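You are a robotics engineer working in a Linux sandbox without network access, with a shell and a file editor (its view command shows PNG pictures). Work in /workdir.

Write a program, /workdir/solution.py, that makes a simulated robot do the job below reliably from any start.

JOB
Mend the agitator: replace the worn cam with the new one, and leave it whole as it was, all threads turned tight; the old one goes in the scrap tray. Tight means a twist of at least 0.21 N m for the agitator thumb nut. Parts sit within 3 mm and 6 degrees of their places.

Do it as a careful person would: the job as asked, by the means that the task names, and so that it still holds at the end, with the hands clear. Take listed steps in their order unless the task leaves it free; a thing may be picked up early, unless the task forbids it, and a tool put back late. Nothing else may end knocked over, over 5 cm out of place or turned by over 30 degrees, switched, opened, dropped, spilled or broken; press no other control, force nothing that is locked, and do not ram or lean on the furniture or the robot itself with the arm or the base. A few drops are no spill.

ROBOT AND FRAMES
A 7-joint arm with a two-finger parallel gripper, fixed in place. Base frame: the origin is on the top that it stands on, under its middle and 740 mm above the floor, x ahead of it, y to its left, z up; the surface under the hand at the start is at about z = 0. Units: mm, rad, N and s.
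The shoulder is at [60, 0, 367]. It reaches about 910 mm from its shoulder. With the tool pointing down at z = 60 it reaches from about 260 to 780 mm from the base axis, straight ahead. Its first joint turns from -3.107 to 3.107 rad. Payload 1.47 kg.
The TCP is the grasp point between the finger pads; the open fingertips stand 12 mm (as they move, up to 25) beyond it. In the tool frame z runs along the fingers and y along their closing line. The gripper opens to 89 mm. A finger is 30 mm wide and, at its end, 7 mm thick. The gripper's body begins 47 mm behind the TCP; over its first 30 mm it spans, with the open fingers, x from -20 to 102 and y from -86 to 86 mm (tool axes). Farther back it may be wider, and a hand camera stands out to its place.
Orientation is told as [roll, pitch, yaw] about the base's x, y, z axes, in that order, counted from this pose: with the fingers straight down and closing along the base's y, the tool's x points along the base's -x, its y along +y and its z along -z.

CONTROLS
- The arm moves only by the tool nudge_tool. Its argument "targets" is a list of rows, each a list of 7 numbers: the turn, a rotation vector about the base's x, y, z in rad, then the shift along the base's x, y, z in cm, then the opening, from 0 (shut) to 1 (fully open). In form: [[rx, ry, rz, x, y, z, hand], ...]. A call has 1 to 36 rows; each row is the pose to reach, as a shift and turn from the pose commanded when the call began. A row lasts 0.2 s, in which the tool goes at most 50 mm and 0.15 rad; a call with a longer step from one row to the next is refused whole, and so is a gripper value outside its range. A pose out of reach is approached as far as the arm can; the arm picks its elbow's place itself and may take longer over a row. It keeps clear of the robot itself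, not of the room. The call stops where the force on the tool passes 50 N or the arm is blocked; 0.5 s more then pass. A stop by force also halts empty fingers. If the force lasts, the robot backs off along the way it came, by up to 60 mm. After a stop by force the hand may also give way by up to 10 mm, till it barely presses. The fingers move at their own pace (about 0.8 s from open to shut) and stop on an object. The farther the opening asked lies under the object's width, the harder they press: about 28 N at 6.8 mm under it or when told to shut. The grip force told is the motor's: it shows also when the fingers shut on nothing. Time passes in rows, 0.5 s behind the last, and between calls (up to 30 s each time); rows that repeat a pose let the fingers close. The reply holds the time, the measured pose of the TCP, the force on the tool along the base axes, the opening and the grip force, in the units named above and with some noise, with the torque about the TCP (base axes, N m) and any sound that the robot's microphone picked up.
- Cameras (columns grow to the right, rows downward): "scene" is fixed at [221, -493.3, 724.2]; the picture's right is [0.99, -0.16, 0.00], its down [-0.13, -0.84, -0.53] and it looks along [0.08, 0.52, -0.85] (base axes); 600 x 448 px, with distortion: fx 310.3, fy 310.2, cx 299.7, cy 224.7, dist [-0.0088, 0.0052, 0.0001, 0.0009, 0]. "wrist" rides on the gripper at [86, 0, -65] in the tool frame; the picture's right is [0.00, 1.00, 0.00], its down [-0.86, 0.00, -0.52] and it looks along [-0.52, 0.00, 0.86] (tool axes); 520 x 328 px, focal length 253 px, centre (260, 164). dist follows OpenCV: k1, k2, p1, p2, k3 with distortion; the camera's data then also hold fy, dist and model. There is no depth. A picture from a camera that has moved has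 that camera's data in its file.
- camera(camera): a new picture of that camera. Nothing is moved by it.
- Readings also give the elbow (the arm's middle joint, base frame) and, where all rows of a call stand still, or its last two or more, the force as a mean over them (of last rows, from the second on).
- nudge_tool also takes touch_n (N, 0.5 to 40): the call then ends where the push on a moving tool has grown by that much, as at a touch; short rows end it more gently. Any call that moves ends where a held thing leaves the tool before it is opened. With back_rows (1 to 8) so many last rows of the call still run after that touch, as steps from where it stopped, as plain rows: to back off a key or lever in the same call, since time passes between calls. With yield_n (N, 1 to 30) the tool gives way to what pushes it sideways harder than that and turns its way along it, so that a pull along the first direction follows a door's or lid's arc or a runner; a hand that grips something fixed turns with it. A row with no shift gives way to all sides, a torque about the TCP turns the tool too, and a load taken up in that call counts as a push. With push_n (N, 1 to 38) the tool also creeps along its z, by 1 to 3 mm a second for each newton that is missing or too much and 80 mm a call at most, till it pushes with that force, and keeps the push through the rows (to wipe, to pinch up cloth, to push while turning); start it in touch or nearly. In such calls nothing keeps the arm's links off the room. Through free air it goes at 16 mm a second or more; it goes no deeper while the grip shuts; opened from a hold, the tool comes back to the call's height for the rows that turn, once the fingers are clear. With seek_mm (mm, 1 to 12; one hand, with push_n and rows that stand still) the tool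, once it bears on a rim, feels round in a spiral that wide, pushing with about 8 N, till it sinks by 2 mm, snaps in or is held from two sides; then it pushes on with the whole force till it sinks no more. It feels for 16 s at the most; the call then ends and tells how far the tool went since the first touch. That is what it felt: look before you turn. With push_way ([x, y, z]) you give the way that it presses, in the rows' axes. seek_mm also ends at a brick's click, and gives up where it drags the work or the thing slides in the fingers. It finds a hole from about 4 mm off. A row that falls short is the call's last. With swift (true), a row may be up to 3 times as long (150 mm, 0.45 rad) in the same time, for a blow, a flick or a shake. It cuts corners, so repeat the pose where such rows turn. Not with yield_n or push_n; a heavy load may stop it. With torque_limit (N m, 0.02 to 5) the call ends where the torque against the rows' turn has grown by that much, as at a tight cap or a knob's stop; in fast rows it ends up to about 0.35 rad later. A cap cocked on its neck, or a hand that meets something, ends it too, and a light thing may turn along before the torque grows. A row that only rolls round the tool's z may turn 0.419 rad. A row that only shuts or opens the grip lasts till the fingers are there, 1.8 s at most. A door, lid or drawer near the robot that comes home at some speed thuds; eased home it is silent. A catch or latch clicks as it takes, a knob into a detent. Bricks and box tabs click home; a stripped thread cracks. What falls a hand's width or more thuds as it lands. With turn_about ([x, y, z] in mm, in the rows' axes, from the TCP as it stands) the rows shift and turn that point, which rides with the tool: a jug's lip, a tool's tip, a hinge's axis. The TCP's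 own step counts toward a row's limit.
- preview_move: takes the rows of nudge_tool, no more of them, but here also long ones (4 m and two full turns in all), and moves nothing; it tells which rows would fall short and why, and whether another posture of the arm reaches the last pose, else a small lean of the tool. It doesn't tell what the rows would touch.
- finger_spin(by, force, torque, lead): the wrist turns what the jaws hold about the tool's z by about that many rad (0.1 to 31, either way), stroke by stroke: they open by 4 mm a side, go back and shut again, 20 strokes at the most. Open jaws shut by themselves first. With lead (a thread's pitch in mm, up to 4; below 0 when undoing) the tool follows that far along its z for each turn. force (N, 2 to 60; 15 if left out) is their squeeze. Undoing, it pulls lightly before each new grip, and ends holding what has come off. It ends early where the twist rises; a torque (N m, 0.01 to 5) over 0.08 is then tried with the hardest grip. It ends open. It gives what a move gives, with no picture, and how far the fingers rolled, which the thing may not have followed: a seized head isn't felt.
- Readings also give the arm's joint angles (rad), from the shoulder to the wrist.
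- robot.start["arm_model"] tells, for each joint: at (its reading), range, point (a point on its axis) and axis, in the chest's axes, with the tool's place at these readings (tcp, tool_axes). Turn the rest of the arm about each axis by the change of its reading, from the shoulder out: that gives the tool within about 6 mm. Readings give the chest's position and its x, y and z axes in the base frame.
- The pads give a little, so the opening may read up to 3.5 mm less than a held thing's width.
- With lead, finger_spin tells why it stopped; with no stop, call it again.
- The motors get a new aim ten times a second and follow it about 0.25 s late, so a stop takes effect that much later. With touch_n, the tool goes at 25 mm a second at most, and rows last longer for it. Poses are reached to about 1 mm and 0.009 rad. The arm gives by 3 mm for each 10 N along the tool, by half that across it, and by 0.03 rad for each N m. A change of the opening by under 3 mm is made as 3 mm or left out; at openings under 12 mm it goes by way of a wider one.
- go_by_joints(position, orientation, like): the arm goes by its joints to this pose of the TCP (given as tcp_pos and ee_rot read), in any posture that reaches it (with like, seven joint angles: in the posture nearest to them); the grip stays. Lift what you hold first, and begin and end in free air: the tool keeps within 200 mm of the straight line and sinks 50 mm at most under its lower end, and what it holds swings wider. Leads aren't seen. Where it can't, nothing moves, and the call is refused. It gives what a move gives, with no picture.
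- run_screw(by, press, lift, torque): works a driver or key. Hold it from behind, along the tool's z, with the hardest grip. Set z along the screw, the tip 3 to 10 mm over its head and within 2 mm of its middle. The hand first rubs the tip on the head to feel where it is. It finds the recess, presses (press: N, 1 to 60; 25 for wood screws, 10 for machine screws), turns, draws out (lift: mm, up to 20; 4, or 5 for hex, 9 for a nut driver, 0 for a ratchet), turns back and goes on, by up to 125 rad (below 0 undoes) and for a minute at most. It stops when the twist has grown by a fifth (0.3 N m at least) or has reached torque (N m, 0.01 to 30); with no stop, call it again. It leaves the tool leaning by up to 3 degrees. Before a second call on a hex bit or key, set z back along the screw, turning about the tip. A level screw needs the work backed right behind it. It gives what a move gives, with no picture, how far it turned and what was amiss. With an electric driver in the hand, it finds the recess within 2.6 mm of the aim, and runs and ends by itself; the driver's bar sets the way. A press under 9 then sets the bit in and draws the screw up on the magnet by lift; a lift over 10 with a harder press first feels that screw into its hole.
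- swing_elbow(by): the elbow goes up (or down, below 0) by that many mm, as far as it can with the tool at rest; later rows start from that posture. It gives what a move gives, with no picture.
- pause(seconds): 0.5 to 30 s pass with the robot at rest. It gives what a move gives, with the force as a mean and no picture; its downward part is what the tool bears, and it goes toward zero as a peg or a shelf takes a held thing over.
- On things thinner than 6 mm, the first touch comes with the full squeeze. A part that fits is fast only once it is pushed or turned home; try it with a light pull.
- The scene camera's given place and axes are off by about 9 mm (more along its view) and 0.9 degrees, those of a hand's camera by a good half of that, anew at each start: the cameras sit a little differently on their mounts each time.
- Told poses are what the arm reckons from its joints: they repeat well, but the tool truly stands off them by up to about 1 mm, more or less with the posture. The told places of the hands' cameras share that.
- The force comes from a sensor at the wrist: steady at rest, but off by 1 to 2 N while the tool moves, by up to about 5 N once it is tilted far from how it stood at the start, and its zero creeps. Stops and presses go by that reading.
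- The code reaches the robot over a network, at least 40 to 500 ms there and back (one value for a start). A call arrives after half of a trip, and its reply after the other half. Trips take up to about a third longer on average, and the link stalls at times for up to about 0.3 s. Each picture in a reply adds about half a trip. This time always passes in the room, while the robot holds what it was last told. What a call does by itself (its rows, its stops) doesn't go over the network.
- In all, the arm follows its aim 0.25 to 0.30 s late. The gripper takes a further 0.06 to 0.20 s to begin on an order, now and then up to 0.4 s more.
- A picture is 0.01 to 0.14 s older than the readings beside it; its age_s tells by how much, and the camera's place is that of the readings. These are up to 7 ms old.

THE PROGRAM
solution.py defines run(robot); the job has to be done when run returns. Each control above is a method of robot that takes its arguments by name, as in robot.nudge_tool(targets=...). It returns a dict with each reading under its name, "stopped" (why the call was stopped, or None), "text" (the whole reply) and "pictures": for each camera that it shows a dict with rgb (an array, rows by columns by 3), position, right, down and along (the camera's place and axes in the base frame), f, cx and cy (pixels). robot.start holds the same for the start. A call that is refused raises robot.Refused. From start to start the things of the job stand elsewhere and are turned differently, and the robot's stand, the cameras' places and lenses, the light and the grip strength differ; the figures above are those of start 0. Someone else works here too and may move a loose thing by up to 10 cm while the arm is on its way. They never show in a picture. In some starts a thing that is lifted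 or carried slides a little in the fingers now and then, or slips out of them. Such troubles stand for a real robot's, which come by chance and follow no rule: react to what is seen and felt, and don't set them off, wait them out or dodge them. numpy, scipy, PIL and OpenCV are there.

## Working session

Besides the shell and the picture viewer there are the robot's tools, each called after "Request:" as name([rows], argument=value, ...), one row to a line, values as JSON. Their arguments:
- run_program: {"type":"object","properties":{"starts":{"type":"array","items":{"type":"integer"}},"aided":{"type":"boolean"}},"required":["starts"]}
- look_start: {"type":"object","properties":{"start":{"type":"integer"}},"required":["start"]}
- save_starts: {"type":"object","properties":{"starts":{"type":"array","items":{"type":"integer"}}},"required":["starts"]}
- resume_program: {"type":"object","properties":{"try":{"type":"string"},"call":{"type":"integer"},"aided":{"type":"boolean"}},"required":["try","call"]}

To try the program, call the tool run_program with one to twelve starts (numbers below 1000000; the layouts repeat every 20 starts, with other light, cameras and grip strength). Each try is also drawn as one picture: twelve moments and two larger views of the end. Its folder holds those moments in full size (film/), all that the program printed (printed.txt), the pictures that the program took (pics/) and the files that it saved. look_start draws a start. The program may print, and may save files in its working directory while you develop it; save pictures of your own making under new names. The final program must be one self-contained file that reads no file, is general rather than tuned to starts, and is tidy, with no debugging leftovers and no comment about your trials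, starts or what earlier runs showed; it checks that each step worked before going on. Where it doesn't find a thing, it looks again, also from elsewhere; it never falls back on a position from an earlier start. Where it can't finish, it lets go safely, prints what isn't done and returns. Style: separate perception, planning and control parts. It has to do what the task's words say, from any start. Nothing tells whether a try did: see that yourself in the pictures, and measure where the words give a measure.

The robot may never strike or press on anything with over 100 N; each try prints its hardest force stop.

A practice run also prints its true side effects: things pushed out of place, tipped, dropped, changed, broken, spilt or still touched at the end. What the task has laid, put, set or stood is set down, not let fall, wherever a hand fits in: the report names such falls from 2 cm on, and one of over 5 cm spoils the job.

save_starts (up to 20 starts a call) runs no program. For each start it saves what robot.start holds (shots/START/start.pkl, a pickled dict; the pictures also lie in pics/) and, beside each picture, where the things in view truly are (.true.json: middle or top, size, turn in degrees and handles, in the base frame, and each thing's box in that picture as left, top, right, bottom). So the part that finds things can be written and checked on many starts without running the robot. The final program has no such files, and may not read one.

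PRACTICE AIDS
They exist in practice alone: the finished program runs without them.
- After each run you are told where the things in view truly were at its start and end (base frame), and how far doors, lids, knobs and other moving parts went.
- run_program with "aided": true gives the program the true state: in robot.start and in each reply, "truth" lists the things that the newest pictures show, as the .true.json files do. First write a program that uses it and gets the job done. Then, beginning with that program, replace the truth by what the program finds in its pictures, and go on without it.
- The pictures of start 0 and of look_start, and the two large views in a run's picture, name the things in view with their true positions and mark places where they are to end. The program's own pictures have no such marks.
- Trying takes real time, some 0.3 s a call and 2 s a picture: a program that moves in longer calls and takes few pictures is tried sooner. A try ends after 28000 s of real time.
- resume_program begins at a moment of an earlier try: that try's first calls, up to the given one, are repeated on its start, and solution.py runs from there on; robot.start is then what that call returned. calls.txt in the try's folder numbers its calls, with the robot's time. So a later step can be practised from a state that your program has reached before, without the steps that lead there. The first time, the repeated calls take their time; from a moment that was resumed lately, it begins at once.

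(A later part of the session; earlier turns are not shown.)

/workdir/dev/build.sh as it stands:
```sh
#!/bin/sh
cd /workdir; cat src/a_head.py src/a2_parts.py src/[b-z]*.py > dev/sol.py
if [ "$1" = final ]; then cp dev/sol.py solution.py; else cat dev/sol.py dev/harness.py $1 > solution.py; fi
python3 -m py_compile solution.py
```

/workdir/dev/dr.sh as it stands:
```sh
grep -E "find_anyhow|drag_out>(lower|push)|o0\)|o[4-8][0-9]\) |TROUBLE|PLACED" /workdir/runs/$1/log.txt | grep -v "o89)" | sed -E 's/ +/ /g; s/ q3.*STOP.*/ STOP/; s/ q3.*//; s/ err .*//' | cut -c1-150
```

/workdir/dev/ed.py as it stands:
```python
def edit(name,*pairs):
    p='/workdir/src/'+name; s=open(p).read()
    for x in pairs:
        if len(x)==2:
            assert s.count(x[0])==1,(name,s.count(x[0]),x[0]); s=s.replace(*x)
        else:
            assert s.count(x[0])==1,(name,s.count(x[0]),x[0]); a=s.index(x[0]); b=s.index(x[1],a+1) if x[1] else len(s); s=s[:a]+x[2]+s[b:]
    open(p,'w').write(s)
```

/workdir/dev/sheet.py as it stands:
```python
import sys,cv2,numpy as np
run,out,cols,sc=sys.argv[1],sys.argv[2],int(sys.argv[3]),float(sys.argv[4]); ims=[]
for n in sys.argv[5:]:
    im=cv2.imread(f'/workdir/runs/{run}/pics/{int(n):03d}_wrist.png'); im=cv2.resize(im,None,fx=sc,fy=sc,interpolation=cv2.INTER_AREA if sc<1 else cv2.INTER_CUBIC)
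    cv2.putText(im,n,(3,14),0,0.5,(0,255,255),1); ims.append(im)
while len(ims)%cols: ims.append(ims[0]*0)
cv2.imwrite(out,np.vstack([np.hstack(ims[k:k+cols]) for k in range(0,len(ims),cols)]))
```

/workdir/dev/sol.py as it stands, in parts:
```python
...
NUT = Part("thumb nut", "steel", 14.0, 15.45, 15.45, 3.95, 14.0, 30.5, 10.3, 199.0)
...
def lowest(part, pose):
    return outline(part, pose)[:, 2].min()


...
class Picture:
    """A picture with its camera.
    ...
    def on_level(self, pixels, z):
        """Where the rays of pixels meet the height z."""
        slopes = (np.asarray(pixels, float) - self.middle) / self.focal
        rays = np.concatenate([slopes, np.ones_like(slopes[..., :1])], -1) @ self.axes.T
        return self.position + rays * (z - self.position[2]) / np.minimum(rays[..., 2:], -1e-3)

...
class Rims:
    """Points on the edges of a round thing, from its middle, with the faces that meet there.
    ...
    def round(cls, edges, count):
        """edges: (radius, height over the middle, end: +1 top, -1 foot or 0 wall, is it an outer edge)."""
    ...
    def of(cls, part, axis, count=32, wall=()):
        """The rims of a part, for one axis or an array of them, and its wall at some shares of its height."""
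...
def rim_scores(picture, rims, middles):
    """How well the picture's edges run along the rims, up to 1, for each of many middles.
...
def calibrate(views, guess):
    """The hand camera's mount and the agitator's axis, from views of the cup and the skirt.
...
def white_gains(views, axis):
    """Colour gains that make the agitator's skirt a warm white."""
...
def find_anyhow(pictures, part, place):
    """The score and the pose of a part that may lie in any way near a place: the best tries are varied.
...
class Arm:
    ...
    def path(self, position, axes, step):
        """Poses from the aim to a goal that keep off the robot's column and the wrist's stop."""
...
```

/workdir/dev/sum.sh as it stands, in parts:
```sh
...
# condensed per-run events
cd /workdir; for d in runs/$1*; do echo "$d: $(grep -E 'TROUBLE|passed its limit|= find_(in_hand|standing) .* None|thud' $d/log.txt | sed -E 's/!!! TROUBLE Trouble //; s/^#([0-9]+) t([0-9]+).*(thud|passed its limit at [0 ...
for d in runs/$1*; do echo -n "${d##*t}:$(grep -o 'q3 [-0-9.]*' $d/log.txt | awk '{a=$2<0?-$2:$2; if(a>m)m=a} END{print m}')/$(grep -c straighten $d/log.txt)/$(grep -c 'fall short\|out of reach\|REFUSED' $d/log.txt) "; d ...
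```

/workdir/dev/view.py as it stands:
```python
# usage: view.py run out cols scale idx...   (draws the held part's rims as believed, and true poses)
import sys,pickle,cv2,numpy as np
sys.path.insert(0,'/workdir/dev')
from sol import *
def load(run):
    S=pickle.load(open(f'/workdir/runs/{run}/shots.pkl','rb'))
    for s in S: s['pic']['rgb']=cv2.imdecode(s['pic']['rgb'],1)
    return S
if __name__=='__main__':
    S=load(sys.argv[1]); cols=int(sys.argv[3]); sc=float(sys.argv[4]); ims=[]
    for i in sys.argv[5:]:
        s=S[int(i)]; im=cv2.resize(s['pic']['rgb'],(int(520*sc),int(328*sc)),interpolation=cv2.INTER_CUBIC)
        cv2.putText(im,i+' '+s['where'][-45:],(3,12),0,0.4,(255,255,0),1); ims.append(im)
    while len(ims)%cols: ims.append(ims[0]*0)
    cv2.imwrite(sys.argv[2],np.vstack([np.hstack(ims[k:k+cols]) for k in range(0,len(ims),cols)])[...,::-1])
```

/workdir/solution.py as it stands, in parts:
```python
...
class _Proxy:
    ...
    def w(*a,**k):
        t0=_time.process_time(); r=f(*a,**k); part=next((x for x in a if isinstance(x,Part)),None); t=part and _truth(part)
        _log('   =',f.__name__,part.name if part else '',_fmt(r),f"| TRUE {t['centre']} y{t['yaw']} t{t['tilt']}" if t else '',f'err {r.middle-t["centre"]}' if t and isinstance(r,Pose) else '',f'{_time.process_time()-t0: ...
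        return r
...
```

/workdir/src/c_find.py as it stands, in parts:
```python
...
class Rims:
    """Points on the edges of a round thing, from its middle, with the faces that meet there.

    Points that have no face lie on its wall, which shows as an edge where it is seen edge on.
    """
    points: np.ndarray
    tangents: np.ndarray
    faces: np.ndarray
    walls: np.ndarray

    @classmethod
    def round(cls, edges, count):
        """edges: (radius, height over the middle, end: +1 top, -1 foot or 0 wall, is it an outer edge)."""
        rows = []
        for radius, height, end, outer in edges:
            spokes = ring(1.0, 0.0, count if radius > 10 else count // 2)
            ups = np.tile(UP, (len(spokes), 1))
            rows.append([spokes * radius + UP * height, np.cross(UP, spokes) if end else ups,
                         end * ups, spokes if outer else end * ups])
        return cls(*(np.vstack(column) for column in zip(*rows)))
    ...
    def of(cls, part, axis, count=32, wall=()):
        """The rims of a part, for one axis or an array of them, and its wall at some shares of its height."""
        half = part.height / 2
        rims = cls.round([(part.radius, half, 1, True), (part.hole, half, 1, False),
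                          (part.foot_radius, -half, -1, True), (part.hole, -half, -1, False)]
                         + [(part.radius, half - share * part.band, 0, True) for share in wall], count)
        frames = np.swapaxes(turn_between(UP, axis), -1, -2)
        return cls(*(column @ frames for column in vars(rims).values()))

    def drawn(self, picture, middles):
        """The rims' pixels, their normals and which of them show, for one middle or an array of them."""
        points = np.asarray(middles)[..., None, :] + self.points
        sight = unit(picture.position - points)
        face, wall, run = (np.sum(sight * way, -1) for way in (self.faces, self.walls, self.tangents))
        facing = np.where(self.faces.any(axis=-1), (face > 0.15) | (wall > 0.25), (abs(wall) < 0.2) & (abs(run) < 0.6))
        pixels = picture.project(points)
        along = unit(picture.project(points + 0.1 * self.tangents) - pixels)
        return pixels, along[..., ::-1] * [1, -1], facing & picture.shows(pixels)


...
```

```bash
cd /workdir && for s in 243 248 245; do echo == $s; grep -E "GYM DROP|left the tool|thud" runs/056_start$s/log.txt | sed -E 's/ +/ /g; s/ y-?[0-9.]+ F.*q7 [-0-9.]+//; s/; the commanded.*(heard|$)/ \1/' | cut -c1-190; done; grep -A150 "GYM DROP worn" runs/056_start245/log.txt | grep -E "worn cam|let_go|set_down>lower|close_on>jaws" | sed -E 's/ +/ /g; s/ q3.*STOP.*/ STOP/; s/ q3.*//; s/ err .*//' | cut -c1-160 | head -20
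```

```text
== 243
#39 t66.8 remove>park>set_down>approach>travel>fly>move>_gsend p[337.6, -292.5, 297.2] heard: thud
!!! GYM DROP softener cup [337.6, -292.5, 297.2]
#210 t386.0 scrap_worn_cam>lift_off>draw_up>rise>move>_gsend p[489.3, -268.8, 264.3] STOP in row 8: the held thing left the tool 
#364 t604.1 slide_on>hold_over_shaft>travel>fly>move>_gsend p[447.3, -117.1, 255.8] heard: thud
!!! GYM DROP seal [447.3, -117.1, 255.8]
#593 t1019.1 fetch>park>set_down>approach>travel>fly>move>_gsend p[426.5, -121.3, 229.3] STOP in row 5: the held thing left the tool 
#594 t1021.8 clear_hand>wait p[426.6, -121.5, 229.5] heard: thud
#595 t1023.3 clear_hand>jaws>bob>_gsend p[426.6, -121.5, 229.5] heard: thud
== 248
#125 t291.4 remove>lift_off>draw_up>rise>move>_gsend p[536.2, 226.4, 257.5] STOP in row 3: the held thing left the tool 
#228 t461.8 scrap_worn_cam>set_down>approach>travel>fly>move>_gsend p[553.9, 299.6, 274.4] heard: thud
!!! GYM DROP worn cam [553.9, 299.6, 274.4]
#342 t653.2 slide_on>hold_over_shaft>travel>fly>move>_gsend p[536.1, 227.8, 275.7] heard: thud
!!! GYM DROP new cam [536.1, 227.8, 275.7]
#454 t844.1 slide_on>fetch>park>set_down>approach>travel>move>_gsend p[339.0, 296.5, 92.0] STOP in row 2: the held thing left the tool 
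#639 t1162.8 slide_on>hold_over_shaft>travel>fly>move>_gsend p[535.7, 227.4, 257.4] STOP in row 15: the held thing left the tool 
#640 t1165.7 clear_hand>wait p[535.8, 227.4, 257.3] heard: thud, thud, thud
== 245
#177 t365.4 scrap_worn_cam>set_down>approach>travel>fly>move>_gsend p[220.8, 393.5, 274.0] heard: thud
!!! GYM DROP worn cam [220.8, 393.5, 274.0]
!!! GYM DROP worn cam [220.8, 393.5, 274.0]
 = likely_places worn cam ([259.59 522.89 21.4 ], [509.59 232.89 41.83], [494.59 152.89 17. ], [519.59 347.89 47.13]) | TRUE [259.0, 538.0, 21.0] y75.0 t84 3.4s
 = fit_pose worn cam [258.73 537.14 20.47] ax[ 0.85 -0.53 0.07] | TRUE [259.0, 538.0, 21.0] y75.0 t84
 = find_anyhow worn cam (0.714, [258.73 537.14 20.47] ax[ 0.85 -0.53 0.07]) | TRUE [259.0, 538.0, 21.0] y75.0 t84 2.0s 
 = fit_pose worn cam [258.99 537.39 20.55] ax[ 0.84 -0.54 0.09] | TRUE [259.0, 538.0, 21.0] y75.0 t84
 = find_anyhow worn cam (0.870, [258.99 537.39 20.55] ax[ 0.84 -0.54 0.09]) | TRUE [259.0, 538.0, 21.0] y75.0 t84 1.5s 
 = fit_pose worn cam [259. 537.47 20.78] ax[ 0.84 -0.54 0.09] | TRUE [259.0, 538.0, 21.0] y75.0 t84
 = find_anyhow worn cam (0.870, [259. 537.47 20.78] ax[ 0.84 -0.54 0.09]) | TRUE [259.0, 538.0, 21.0] y75.0 t84 1.9s 
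#241 t473.5 scrap_worn_cam>pick_up>close_on>jaws>bob>_gsend p[267.2, 531.4, 40.5] y2.571 F[-0.5, 0.2, 1.1] Mz-0.01 w44.1/27.8
#249 t489.7 scrap_worn_cam>set_down>lower>_gsend p[212.9, 401.9, 50.1] y-1.014 F[-0.7, 0.1, 0.0] Mz0.0 w44.1/27.6
#250 t492.4 scrap_worn_cam>set_down>lower>_gsend p[213.6, 402.3, 43.8] y-1.014 F[-0.1, -0.1, 0.3] Mz-0.01 w44.1/27.4 STOP
#251 t494.1 scrap_worn_cam>set_down>let_go>jaws>bob>_gsend p[213.5, 402.5, 43.8] y-1.014 F[-0.3, 0.2, 0.3] Mz0.0 w55.8/0.0
#252 t495.9 scrap_worn_cam>set_down>let_go>rise>move>_gsend p[213.2, 401.9, 91.8] y-1.014 F[-0.4, -0.1, 0.0] Mz0.0 w55.8/0.0
 = fit_pose worn cam [221.22 390.02 24.03] ax[-0.52 0.85 0.09] | TRUE [222.0, 390.0, 25.0] y-131.0 t84
 = find_anyhow worn cam (0.773, [221.22 390.02 24.03] ax[-0.52 0.85 0.09]) | TRUE [222.0, 390.0, 25.0] y-131.0 t84 2.1s 
#289 t554.0 slide_on>fetch>pick_up>close_on>jaws>bob>_gsend p[709.4, 167.1, 46.6] y-2.885 F[0.2, 0.0, 0.1] Mz-0.01 w43.7/28.1
```

```bash
cd /workdir && dev/build.sh final && awk 'length>120{print FILENAME": "FNR}' solution.py; python3 - <<'E'
import ast,re,collections
s=open('/workdir/solution.py').read(); t=ast.parse(s); w=collections.Counter(re.findall(r'\w+',s))
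names={n.name for n in ast.walk(t) if isinstance(n,(ast.FunctionDef,ast.ClassDef))}|{n.id for n in ast.walk(t) if isinstance(n,ast.Name)}|{a.name for n in ast.walk(t) if isinstance(n,ast.ImportFrom) for a in n.names}
import builtins; print('once:',[n for n in names if w[n]==1 and not hasattr(builtins,n)])
E
grep -n -i "open(\|truth\|print(\|pickle\|imwrite\|trial\|TODO" solution.py; cp solution.py keep/solution_057.py; cp -r src keep/src_057; wc -l solution.py; sed -n '/def pick_up/,/def set_down/p' solution.py
```

```text
once: []
1921:            print(f"Stopped: {trouble}. Not done: {'; '.join(name for name, _ in steps[index:])}.")
1923:    print("The agitator is mended.")
1923 solution.py
    def pick_up(self, part, least_lean=LEANS[0]):
        """Take a loose part, however it lies. A last look from just over it shows that it is still there."""
        bench, tried = self.bench, []
        for _ in range(ATTEMPTS):
            pictures = self.locate(part)
            plans = [plan for plan in bench.plan_grasps(part, self.grip_yaws.get(part), least_lean)
                     if all(np.linalg.norm(plan.axes - axes) > 0.5 for axes in tried)]
            try:
                plan = self.approach(plans, f"take the {part.name}")
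            except NoWay:
                self.drag_out(part)
                tried.clear()
                continue
            tried.append(plan.axes)
            if bench.poses[part].upright:
                pictures.append(self.look())
                if not self.see_standing(pictures[-1], part, 3.0):
                    self.lose(part)
                    continue
                bench.poses[part] = fit_pose(pictures, part, bench.poses[part], 3.0, 1.0, 0.001)
            if self.reach_round(part, plan):
                self.close_on(part)
                self.draw_up()
                return
        raise Trouble(f"the {part.name} could not be picked up")

    def set_down(self, spots, leeway=8.0):
```

Request:
run_program(starts=[2000,2001,2002,2003,2004,2005,2006,2007,2008,2009])

```text
start 2000: the program ran to its end; ended at 2939 s after 1821 calls; force stops 0; side effects: none; picture: runs/057_start2000/film.png
truly, at the start (base frame, mm): agitator base middle [318.0, -160.0, 86.0], turned -90.0 degrees; agitator auger middle [318.0, -160.0, 131.0], turned -90.0 degrees; new cam middle [342.0, -390.0, 17.0], turned 63.0 degrees; softener cup middle [318.0, -160.0, 214.0], turned -90.0 degrees; scrap top [231.0, 85.0, 4.0], turned -97.0 degrees
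truly, at the end (base frame, mm): agitator base middle [318.0, -160.0, 86.0], turned -90.0 degrees; agitator auger middle [319.0, -160.0, 131.0], turned -89.0 degrees; softener cup middle [319.0, -160.0, 214.0], turned -90.0 degrees; worn cam middle [266.0, 128.0, 21.0], turned -40.0 degrees; scrap top [231.0, 85.0, 4.0], turned -97.0 degrees; scrap tray middle [231.0, 85.0, 15.0], turned -97.0 degrees
The agitator is mended.

start 2001: the program ran to its end; ended at 664 s after 398 calls; force stops 0; side effects: none; picture: runs/057_start2001/film.png
truly, at the start (base frame, mm): agitator base middle [268.0, 490.0, 86.0], turned -90.0 degrees; agitator auger middle [268.0, 490.0, 131.0], turned -90.0 degrees; new cam middle [287.0, 322.0, 17.0], turned -179.0 degrees; softener cup middle [268.0, 490.0, 214.0], turned -90.0 degrees; scrap top [118.0, 713.0, 4.0], turned -61.0 degrees
truly, at the end (base frame, mm): agitator base middle [268.0, 490.0, 86.0], turned -90.0 degrees; agitator auger middle [268.0, 491.0, 131.0], turned -90.0 degrees; softener cup middle [268.0, 491.0, 214.0], turned -91.0 degrees; worn cam middle [128.0, 700.0, 21.0], turned -95.0 degrees; scrap top [118.0, 713.0, 4.0], turned -61.0 degrees; scrap tray middle [118.0, 713.0, 15.0], turned -61.0 degrees
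The agitator is mended.

start 2002: the program ran to its end; ended at 744 s after 427 calls; force stops 0; side effects: none; picture: runs/057_start2002/film.png
truly, at the start (base frame, mm): agitator base middle [318.0, -560.0, 86.0], turned -90.0 degrees; agitator auger middle [318.0, -560.0, 131.0], turned -90.0 degrees; new cam middle [232.0, -766.0, 17.0], turned -20.0 degrees; softener cup middle [318.0, -560.0, 214.0], turned -90.0 degrees; scrap top [279.0, -259.0, 4.0], turned -55.0 degrees; scrap tray middle [279.0, -259.0, 15.0], turned -55.0 degrees
truly, at the end (base frame, mm): agitator base middle [318.0, -560.0, 86.0], turned -90.0 degrees; agitator auger middle [319.0, -560.0, 131.0], turned -90.0 degrees; softener cup middle [319.0, -560.0, 214.0], turned -90.0 degrees; worn cam middle [280.0, -259.0, 21.0], turned -32.0 degrees; scrap top [279.0, -259.0, 4.0], turned -55.0 degrees
The agitator is mended.

start 2003: the program ran to its end; ended at 724 s after 399 calls; force stops 0; side effects: none; picture: runs/057_start2003/film.png
truly, at the start (base frame, mm): agitator base middle [490.0, -268.0, 86.0], turned -180.0 degrees; agitator auger middle [490.0, -268.0, 131.0], turned -180.0 degrees; new cam middle [309.0, -202.0, 17.0], turned -31.0 degrees; softener cup middle [490.0, -268.0, 214.0], turned -180.0 degrees; scrap top [755.0, -163.0, 4.0], turned 161.0 degrees
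truly, at the end (base frame, mm): agitator base middle [490.0, -268.0, 86.0], turned -180.0 degrees; agitator auger middle [491.0, -268.0, 131.0], turned 180.0 degrees; softener cup middle [491.0, -268.0, 214.0], turned -179.0 degrees; worn cam middle [742.0, -159.0, 21.0], turned -106.0 degrees; scrap top [755.0, -163.0, 4.0], turned 161.0 degrees; leaflet middle [250.0, -528.0, 133.0], turned 174.0 degrees
The agitator is mended.

start 2004: the program ran to its end; ended at 701 s after 388 calls; force stops 0; side effects: none; picture: runs/057_start2004/film.png
truly, at the start (base frame, mm): agitator base middle [465.0, 15.0, 86.0], turned -135.0 degrees; agitator auger middle [465.0, 15.0, 131.0], turned -135.0 degrees; new cam middle [309.0, -147.0, 17.0], turned -114.0 degrees; softener cup middle [465.0, 15.0, 214.0], turned -135.0 degrees; scrap top [720.0, 259.0, 4.0], turned -111.0 degrees; leaflet middle [487.0, -413.0, 133.0], turned -125.0 degrees
truly, at the end (base frame, mm): agitator base middle [465.0, 15.0, 86.0], turned -135.0 degrees; agitator auger middle [466.0, 16.0, 131.0], turned -135.0 degrees; softener cup middle [466.0, 16.0, 214.0], turned -134.0 degrees; worn cam middle [722.0, 258.0, 21.0], turned -140.0 degrees; scrap top [720.0, 259.0, 4.0], turned -111.0 degrees
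The agitator is mended.

start 2005: the program ran to its end; ended at 793 s after 445 calls; force stops 0; side effects: none; picture: runs/057_start2005/film.png
truly, at the start (base frame, mm): agitator base middle [460.0, 318.0, 86.0], turned 0.0 degrees; agitator auger middle [460.0, 318.0, 131.0], turned 0.0 degrees; new cam middle [711.0, 167.0, 17.0], turned -67.0 degrees; softener cup middle [460.0, 318.0, 214.0], turned 0.0 degrees; scrap top [222.0, 393.0, 4.0], turned 35.0 degrees
truly, at the end (base frame, mm): agitator base middle [460.0, 318.0, 86.0], turned 0.0 degrees; agitator auger middle [460.0, 318.0, 131.0], turned 0.0 degrees; softener cup middle [460.0, 318.0, 214.0], turned -2.0 degrees; worn cam middle [222.0, 396.0, 21.0], turned 68.0 degrees; scrap top [222.0, 393.0, 4.0], turned 35.0 degrees; scrap tray middle [222.0, 393.0, 15.0], turned 35.0 degrees
The agitator is mended.

start 2006: the program ran to its end; ended at 934 s after 540 calls; force stops 0; side effects: none; picture: runs/057_start2006/film.png
truly, at the start (base frame, mm): agitator base middle [409.0, 41.0, 86.0], turned -45.0 degrees; agitator auger middle [409.0, 41.0, 131.0], turned -45.0 degrees; new cam middle [546.0, -171.0, 17.0], turned -2.0 degrees; softener cup middle [409.0, 41.0, 214.0], turned -45.0 degrees; scrap top [255.0, 326.0, 4.0], turned -58.0 degrees
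truly, at the end (base frame, mm): agitator base middle [409.0, 41.0, 86.0], turned -45.0 degrees; agitator auger middle [409.0, 41.0, 131.0], turned -45.0 degrees; softener cup middle [409.0, 41.0, 214.0], turned -44.0 degrees; worn cam middle [260.0, 321.0, 21.0], turned 21.0 degrees; scrap top [255.0, 326.0, 4.0], turned -58.0 degrees
The agitator is mended.

start 2007: the program ran to its end; ended at 1022 s after 554 calls; force stops 0; side effects: none; picture: runs/057_start2007/film.png
truly, at the start (base frame, mm): agitator base middle [460.0, 318.0, 86.0], turned 0.0 degrees; agitator auger middle [460.0, 318.0, 131.0], turned 0.0 degrees; new cam middle [692.0, 188.0, 17.0], turned -18.0 degrees; softener cup middle [460.0, 318.0, 214.0], turned 0.0 degrees; scrap top [126.0, 343.0, 4.0], turned 0.0 degrees
truly, at the end (base frame, mm): agitator base middle [460.0, 318.0, 86.0], turned 0.0 degrees; agitator auger middle [461.0, 318.0, 131.0], turned 0.0 degrees; softener cup middle [461.0, 318.0, 214.0], turned 133.0 degrees; worn cam middle [127.0, 343.0, 21.0], turned 43.0 degrees; scrap top [126.0, 343.0, 4.0], turned 0.0 degrees
The agitator is mended.

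start 2008: the program ran to its end; ended at 1021 s after 579 calls; force stops 0; side effects: none; picture: runs/057_start2008/film.png
truly, at the start (base frame, mm): agitator base middle [536.0, 228.0, 86.0], turned -135.0 degrees; agitator auger middle [536.0, 228.0, 131.0], turned -135.0 degrees; new cam middle [324.0, 144.0, 17.0], turned -36.0 degrees; softener cup middle [536.0, 228.0, 214.0], turned -135.0 degrees; scrap top [624.0, 494.0, 4.0], turned -171.0 degrees
truly, at the end (base frame, mm): agitator base middle [536.0, 227.0, 86.0], turned -135.0 degrees; agitator auger middle [536.0, 228.0, 131.0], turned -134.0 degrees; softener cup middle [536.0, 228.0, 214.0], turned -137.0 degrees; worn cam middle [611.0, 490.0, 21.0], turned -84.0 degrees; scrap top [624.0, 494.0, 4.0], turned -171.0 degrees; scrap tray middle [624.0, 494.0, 15.0], turned -171.0 degrees
The agitator is mended.

start 2009: the program ran to its end; ended at 934 s after 480 calls; force stops 0; side effects: none; picture: runs/057_start2009/film.png
truly, at the start (base frame, mm): agitator base middle [510.0, 268.0, 86.0], turned 0.0 degrees; agitator auger middle [510.0, 268.0, 131.0], turned 0.0 degrees; new cam middle [795.0, 69.0, 17.0], turned -61.0 degrees; softener cup middle [510.0, 268.0, 214.0], turned 0.0 degrees; scrap top [266.0, 173.0, 4.0], turned 23.0 degrees
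truly, at the end (base frame, mm): agitator base middle [510.0, 268.0, 86.0], turned 0.0 degrees; agitator auger middle [511.0, 268.0, 131.0], turned 0.0 degrees; softener cup middle [511.0, 268.0, 214.0], turned -3.0 degrees; worn cam middle [279.0, 181.0, 21.0], turned 58.0 degrees; scrap top [266.0, 173.0, 4.0], turned 23.0 degrees; scrap tray middle [266.0, 173.0, 15.0], turned 23.0 degrees
The agitator is mended.
```

```bash
cd /workdir && for d in runs/057_*; do echo -n "${d##*t}:$(grep -c pause $d/calls.txt) "; done; echo; grep pause runs/057_start2000/calls.txt | tr '\n' ';'; N=$(ls runs/057_start2000/pics | grep wrist.png | sed 's/_.*//' | sort -n | sed 's/^0*//' | awk 'NR>12 && NR%5==0' | tr '\n' ' '); echo $N | wc -w; python3 dev/sheet.py 057_start2000 pics/s2000.png 8 0.42 $N
```

```text
2000:3 2001:0 2002:0 2003:0 2004:0 2005:1 2006:1 2007:1 2008:1 2009:1 
133 271.1 s pause;604 988.3 s pause;1071 1720.9 s pause;55
```

View /workdir/pics/s2000.png

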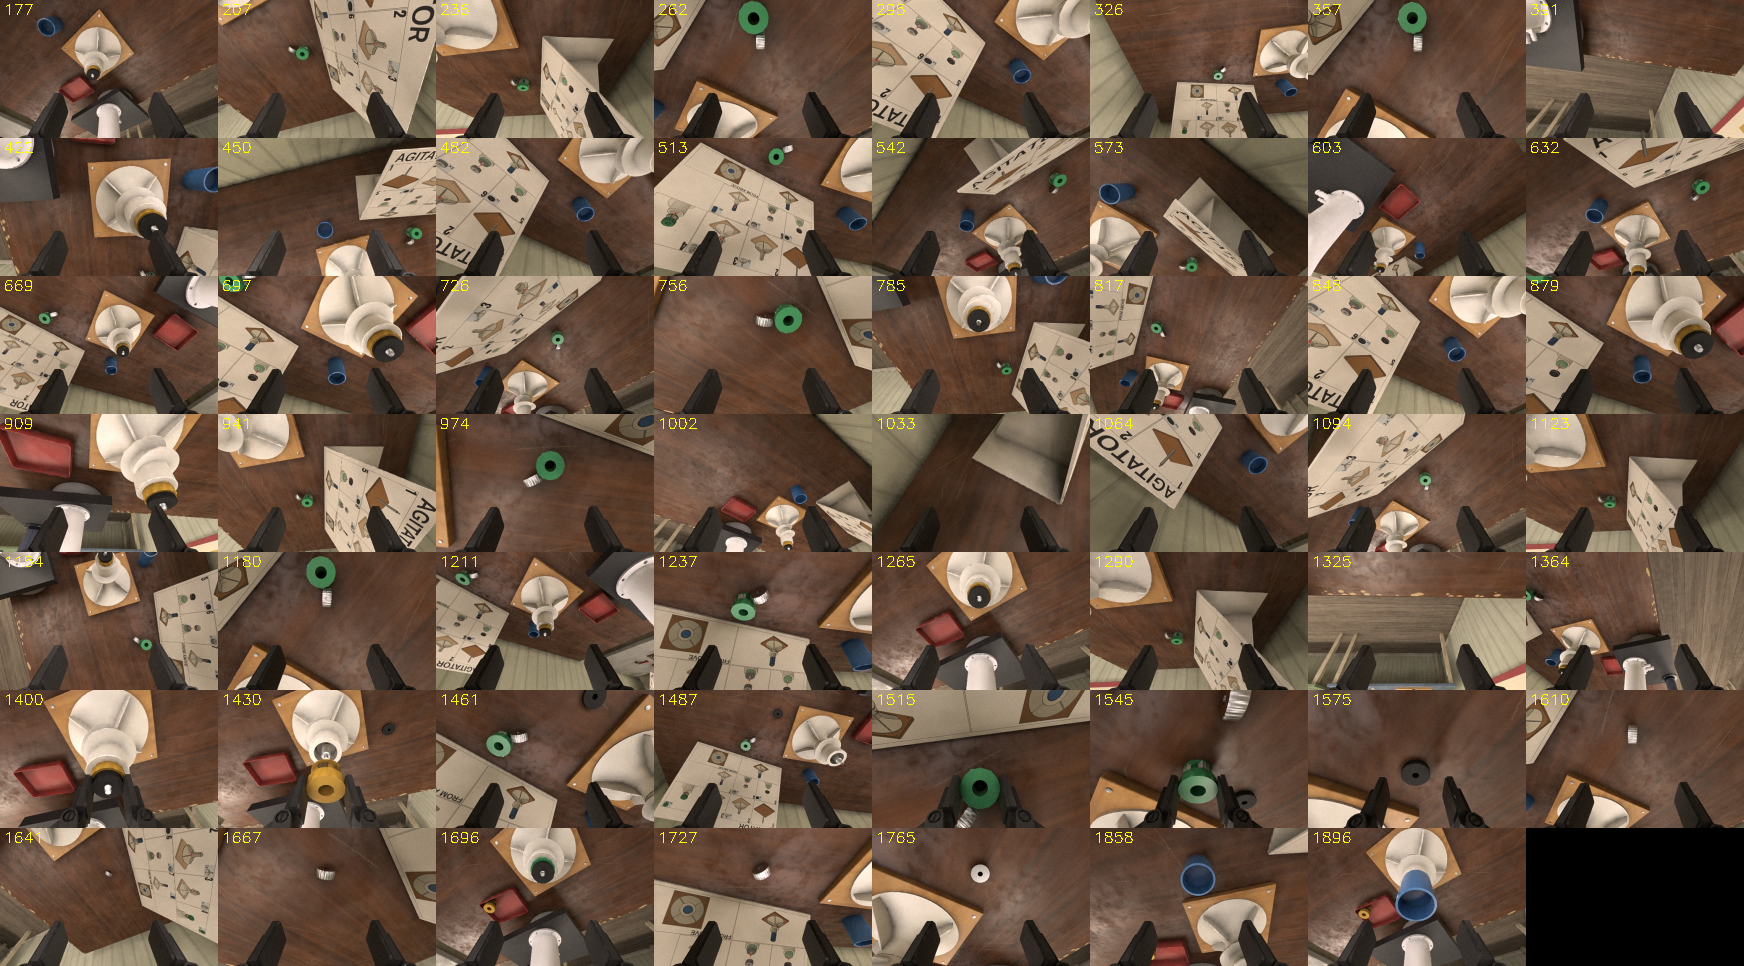

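```bash
cd /workdir/dev && cat > t_nut.py <<'E'
import os
os.environ['OMP_NUM_THREADS']=os.environ['OPENBLAS_NUM_THREADS']='1'
from sol import *
from view import load
import glob,json,pickle,re
run='057_start2000'
ns=sorted(int(p.split('/')[-1].split('_')[0]) for p in glob.glob(f'/workdir/runs/{run}/pics/*_wrist.png'))[1:]
def shot(n):
    d=json.load(open(f'/workdir/runs/{run}/pics/{n:03d}_wrist.json')); d['rgb']=cv2.imread(f'/workdir/runs/{run}/pics/{n:03d}_wrist.png')[...,::-1].copy(); return d
v=[Picture(shot(n)) for n in ns[:8]]; mount,axis=calibrate(v,np.array([318.,-160,0])); gains=white_gains(v,axis)
pl=Picture(shot(756),mount).on_level(np.array([763-654,321-276])/.42,25); pl[2]=15; print(pl)
near=[]
for n in ns:
    d=json.load(open(f'/workdir/runs/{run}/pics/{n:03d}_wrist.json')); r=pl-d['position']
    near.append(np.linalg.norm(r)<400 and abs(r@d['right'])<30 and abs(r@d['down']/(r@d['along'])+.23)<.15)
C=[]; k=0
while k<len(ns)-2:
    if all(near[k:k+3]) and ns[k]<1735: C.append((True,f'2000 p{ns[k]}',[(shot(n),mount,gains,axis) for n in ns[k:k+3]],pl)); k+=3
    else: k+=1
for f in sorted(glob.glob('/workdir/runs/0[3-5][0-9]_*/log.txt')):
    run=f.split('/')[-2]; ev=[]; last=''
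    if int(run[:3])<34 or not os.path.exists(f'/workdir/runs/{run}/shots.pkl'): continue
    for l in open(f):
        if ' PIC ' in l: last=l
        m=re.match(r'\s+= find_anyhow (.*?) \(([\d.]+), \[([^]]*)\]',l)
        if m and 'inspect' in last: ev.append((m.group(1),float(m.group(2)),np.array([float(x) for x in m.group(3).split()]),int(last.split()[2]))); last=''
    ev=[e for e in ev if e[0]=='thumb nut' and 0.3<e[1]<0.72][:14]
    if not ev: continue
    S=load(run); axis=next((np.array(t['centre'])*[1,1,0] for s in S for t in s['truth'] or [] if t['name']=='agitator base'),None)
    for n,sc,p,i in ev:
        ss=[s for s in S[i-2:i+1] if 'inspect' in s['where']]; tr=[t['centre'] for s in ss for t in s['truth'] or [] if t['name']=='agitator thumb nut']
        if p[2]<180: C.append((bool(tr) and bool(np.linalg.norm(p-tr[-1])<9),f'{run[:3]}_{run[9:]} p{i}',[(s['pic'],s['mount'],s['gains'],axis) for s in ss],p))
pickle.dump(C,open('nutcases.pkl','wb')); print(len(C),sum(c[0] for c in C))
E
python3 t_nut.py; cat > t_nut2.py <<'E'
import os,sys
os.environ['OMP_NUM_THREADS']=os.environ['OPENBLAS_NUM_THREADS']='1'
from sol import *
import pickle
from multiprocessing import Pool
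cv2.setNumThreads(1)
C=pickle.load(open('nutcases.pkl','rb'))
def job(k):
    ok,name,shots,pl=C[k]; pics=[Picture(*s) for s in shots]; s,pose=find_anyhow(pics,NUT,pl)
    rim=[float(rim_scores(p,Rims.of(NUT,pose.axis,32,(.25,.5,.75)),pose.middle)) for p in pics]
    return ok,name,s,pose,rim,k
R=Pool(2).map(job,range(len(C))); pickle.dump(R,open('nutres.pkl','wb'))
f=lambda r:f"{r[5]} {r[1]} {r[2]:.2f} rim{np.round(r[4],2)} z{r[3].middle[2]:.0f} tilt{r[3].tilt:.1f} low{lowest(NUT,r[3]):.0f}"
n=int(sys.argv[1])
print('TRUE'); [print(f(r)) for r in sorted([r for r in R if r[0]],key=lambda r:r[2])[:n]]
print('FALSE'); [print(f(r)) for r in sorted([r for r in R if not r[0] and lowest(NUT,r[3])>-4],key=lambda r:-r[2])[:n]]
E
python3 t_nut2.py 14
```

```text
[ 367.26003858 -426.59086716   15.        ]
51 23
TRUE
3 2000 p462 0.41 rim[0.41 0.42 0.4 ] z16 tilt1.5 low-0
1 2000 p257 0.44 rim[0.43 0.49 0.46] z16 tilt1.5 low0
0 2000 p188 0.49 rim[0.32 0.43 0.69] z16 tilt1.4 low-0
7 2000 p1226 0.50 rim[0.72 0.45 0.29] z16 tilt1.4 low-0
6 2000 p1175 0.50 rim[0.29 0.73 0.43] z16 tilt1.4 low-0
4 2000 p702 0.50 rim[0.33 0.7  0.44] z16 tilt1.4 low-1
8 2000 p1377 0.51 rim[0.51 0.67 0.31] z16 tilt1.4 low-0
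11 2000 p1656 0.52 rim[0.3  0.72 0.5 ] z16 tilt1.4 low-0
2 2000 p351 0.52 rim[0.52 0.69 0.3 ] z16 tilt1.4 low0
5 2000 p756 0.53 rim[0.72 0.53 0.36] z17 tilt1.4 low0
9 2000 p1604 0.53 rim[0.45 0.76 0.46] z15 tilt1.5 low-1
12 2000 p1727 0.53 rim[0.37 0.77 0.48] z16 tilt1.5 low-0
10 2000 p1624 0.56 rim[0.53 0.8  0.53] z16 tilt1.6 low0
43 054_227 p73 0.57 rim[0.5  0.51 0.47] z15 tilt1.6 low-0
FALSE
50 056_252 p18 0.97 rim[0.96 0.97 0.96] z8 tilt3.1 low-0
23 040_167 p26 0.82 rim[0.82 0.84 0.64] z28 tilt2.8 low16
41 054_227 p29 0.57 rim[0.51 0.4  0.37] z14 tilt1.2 low-3
42 054_227 p32 0.50 rim[0.41 0.16 0.44] z81 tilt1.4 low65
21 039_162 p17 0.50 rim[0.29 0.37 0.35] z25 tilt1.5 low8
31 041_166 p82 0.49 rim[0.16 0.34 0.45] z94 tilt0.8 low78
39 054_227 p20 0.48 rim[0.29 0.35 0.27] z29 tilt2.0 low12
24 041_163 p48 0.47 rim[0.25 0.26 0.35] z27 tilt1.8 low10
34 041_166 p94 0.46 rim[0.22 0.25 0.36] z25 tilt2.3 low9
33 041_166 p91 0.45 rim[0.22 0.28 0.31] z22 tilt1.5 low6
17 038_160 p50 0.45 rim[0.14 0.36 0.28] z16 tilt1.4 low0
20 038_160 p65 0.45 rim[0.29 0.27 0.22] z21 tilt1.3 low4
15 038_160 p41 0.44 rim[0.3  0.27 0.29] z35 tilt2.0 low19
40 054_227 p23 0.41 rim[0.17 0.3  0.24] z16 tilt1.9 low-0
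```

```bash
cd /workdir/dev && grep -n "Rims\.\(of\|round\)" ../src/*.py | cut -c1-170; python3 - <<'E'
from ed import edit
edit('c_find.py',
('''    Points that have no face lie on its wall, which shows as an edge where it is seen edge on.
''','''    Points that have no face lie on its wall, which shows as an edge where it is seen edge on,
    and all over if it is ribbed.
'''),
('''    walls: np.ndarray

''','''    walls: np.ndarray
    ribbed: bool = False

'''),
('''        return cls(*(column @ frames for column in vars(rims).values()))
''','''        columns = rims.points, rims.tangents, rims.faces, rims.walls
        return cls(*(column @ frames for column in columns), ribbed=part is NUT)
'''),
('''        facing = np.where(self.faces.any(axis=-1), (face > 0.15) | (wall > 0.25), (abs(wall) < 0.2) & (abs(run) < 0.6))
''','''        side_on = (abs(run) < 0.6) & (wall > -0.2) & ((wall < 0.2) | self.ribbed)
        facing = np.where(self.faces.any(axis=-1), (face > 0.15) | (wall > 0.25), side_on)
'''))
E
./build.sh; python3 t_nut2.py 16
```

```text
../src/c_find.py:104:    all_rims = Rims.round(cup + skirt + [(CUP.radius, CUP.seat, -1, True)], 72)
../src/c_find.py:119:        rims = Rims.round(edges, 36)
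../src/c_find.py:194:    return rim_scores(picture, Rims.of(part, UP), middles) * (0.7 + 0.3 * colour)
../src/c_find.py:224:        pairs = [(picture, *rim_edges(picture, Rims.of(part, pose.axis, 48), pose.middle, reach))
../src/c_find.py:238:        scores = rim_scores(picture, Rims.of(part, axis), middles) - doubt - 0.15 * np.sqrt(abs(swing))
../src/c_find.py:275:    rims = Rims.of(part, axes, 32, (0.25, 0.5, 0.75))
TRUE
3 2000 p462 0.45 rim[0.53 0.49 0.33] z14 tilt1.5 low-2
7 2000 p1226 0.50 rim[0.64 0.56 0.31] z16 tilt1.4 low-0
1 2000 p257 0.50 rim[0.29 0.57 0.64] z16 tilt1.4 low0
6 2000 p1175 0.51 rim[0.28 0.68 0.53] z16 tilt1.4 low-0
10 2000 p1624 0.52 rim[0.35 0.67 0.55] z14 tilt1.5 low-2
0 2000 p188 0.52 rim[0.3  0.55 0.66] z16 tilt1.4 low-0
4 2000 p702 0.53 rim[0.31 0.67 0.57] z16 tilt1.4 low-0
5 2000 p756 0.53 rim[0.72 0.56 0.38] z16 tilt1.4 low0
11 2000 p1656 0.53 rim[0.38 0.61 0.62] z15 tilt1.4 low-2
2 2000 p351 0.54 rim[0.61 0.7  0.29] z16 tilt1.4 low0
9 2000 p1604 0.54 rim[0.54 0.7  0.48] z15 tilt1.5 low-1
8 2000 p1377 0.55 rim[0.62 0.71 0.55] z15 tilt1.6 low-0
12 2000 p1727 0.56 rim[0.5  0.76 0.58] z16 tilt1.5 low-0
37 054_224 p55 0.62 rim[0.77 0.48 0.46] z15 tilt1.4 low-1
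43 054_227 p73 0.63 rim[0.59 0.63 0.52] z15 tilt1.6 low-1
36 041_167 p20 0.64 rim[0.59 0.53 0.52] z30 tilt1.5 low14
FALSE
50 056_252 p18 0.97 rim[0.96 0.97 0.96] z8 tilt3.1 low0
23 040_167 p26 0.81 rim[0.82 0.84 0.63] z28 tilt2.8 low16
41 054_227 p29 0.45 rim[0.31 0.17 0.33] z14 tilt1.3 low-2
39 054_227 p20 0.44 rim[0.29 0.21 0.25] z33 tilt1.4 low17
31 041_166 p82 0.43 rim[0.2  0.28 0.24] z74 tilt0.9 low57
20 038_160 p65 0.42 rim[0.23 0.19 0.26] z25 tilt1.5 low9
34 041_166 p94 0.41 rim[0.18 0.24 0.23] z19 tilt0.2 low8
33 041_166 p91 0.41 rim[0.17 0.24 0.23] z14 tilt1.8 low-3
15 038_160 p41 0.41 rim[0.29 0.19 0.23] z35 tilt2.0 low18
24 041_163 p48 0.40 rim[0.18 0.22 0.2 ] z16 tilt0.8 low-0
32 041_166 p88 0.39 rim[0.18 0.2  0.19] z14 tilt3.0 low5
42 054_227 p32 0.39 rim[0.19 0.21 0.18] z85 tilt1.5 low69
29 041_166 p76 0.37 rim[0.12 0.17 0.19] z63 tilt1.0 low46
35 041_166 p103 0.31 rim[ 0.14 -0.01  0.15] z38 tilt1.7 low22
```

```bash
cd /workdir && ls && wc -l src/* && grep -n "0.53" src/*.py && cat dev/build.sh
```

```text
__pycache__
dev
keep
pics
runs
shots
solution.py
src
src_v1
start0
  135 src/a2_parts.py
  108 src/a_head.py
  120 src/b_picture.py
  322 src/c_find.py
  389 src/d_plan.py
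  179 src/e_arm.py
  674 src/f_job.py
 1927 total
src/f_job.py:227:        if score < 0.53 or not self.bench.can_rest(part, pose) or is_look_alike(pictures, part, pose, score):
#!/bin/sh
cd /workdir; cat src/a_head.py src/a2_parts.py src/[b-z]*.py > dev/sol.py
if [ "$1" = final ]; then cp dev/sol.py solution.py; else cat dev/sol.py dev/harness.py $1 > solution.py; fi
python3 -m py_compile solution.py
```

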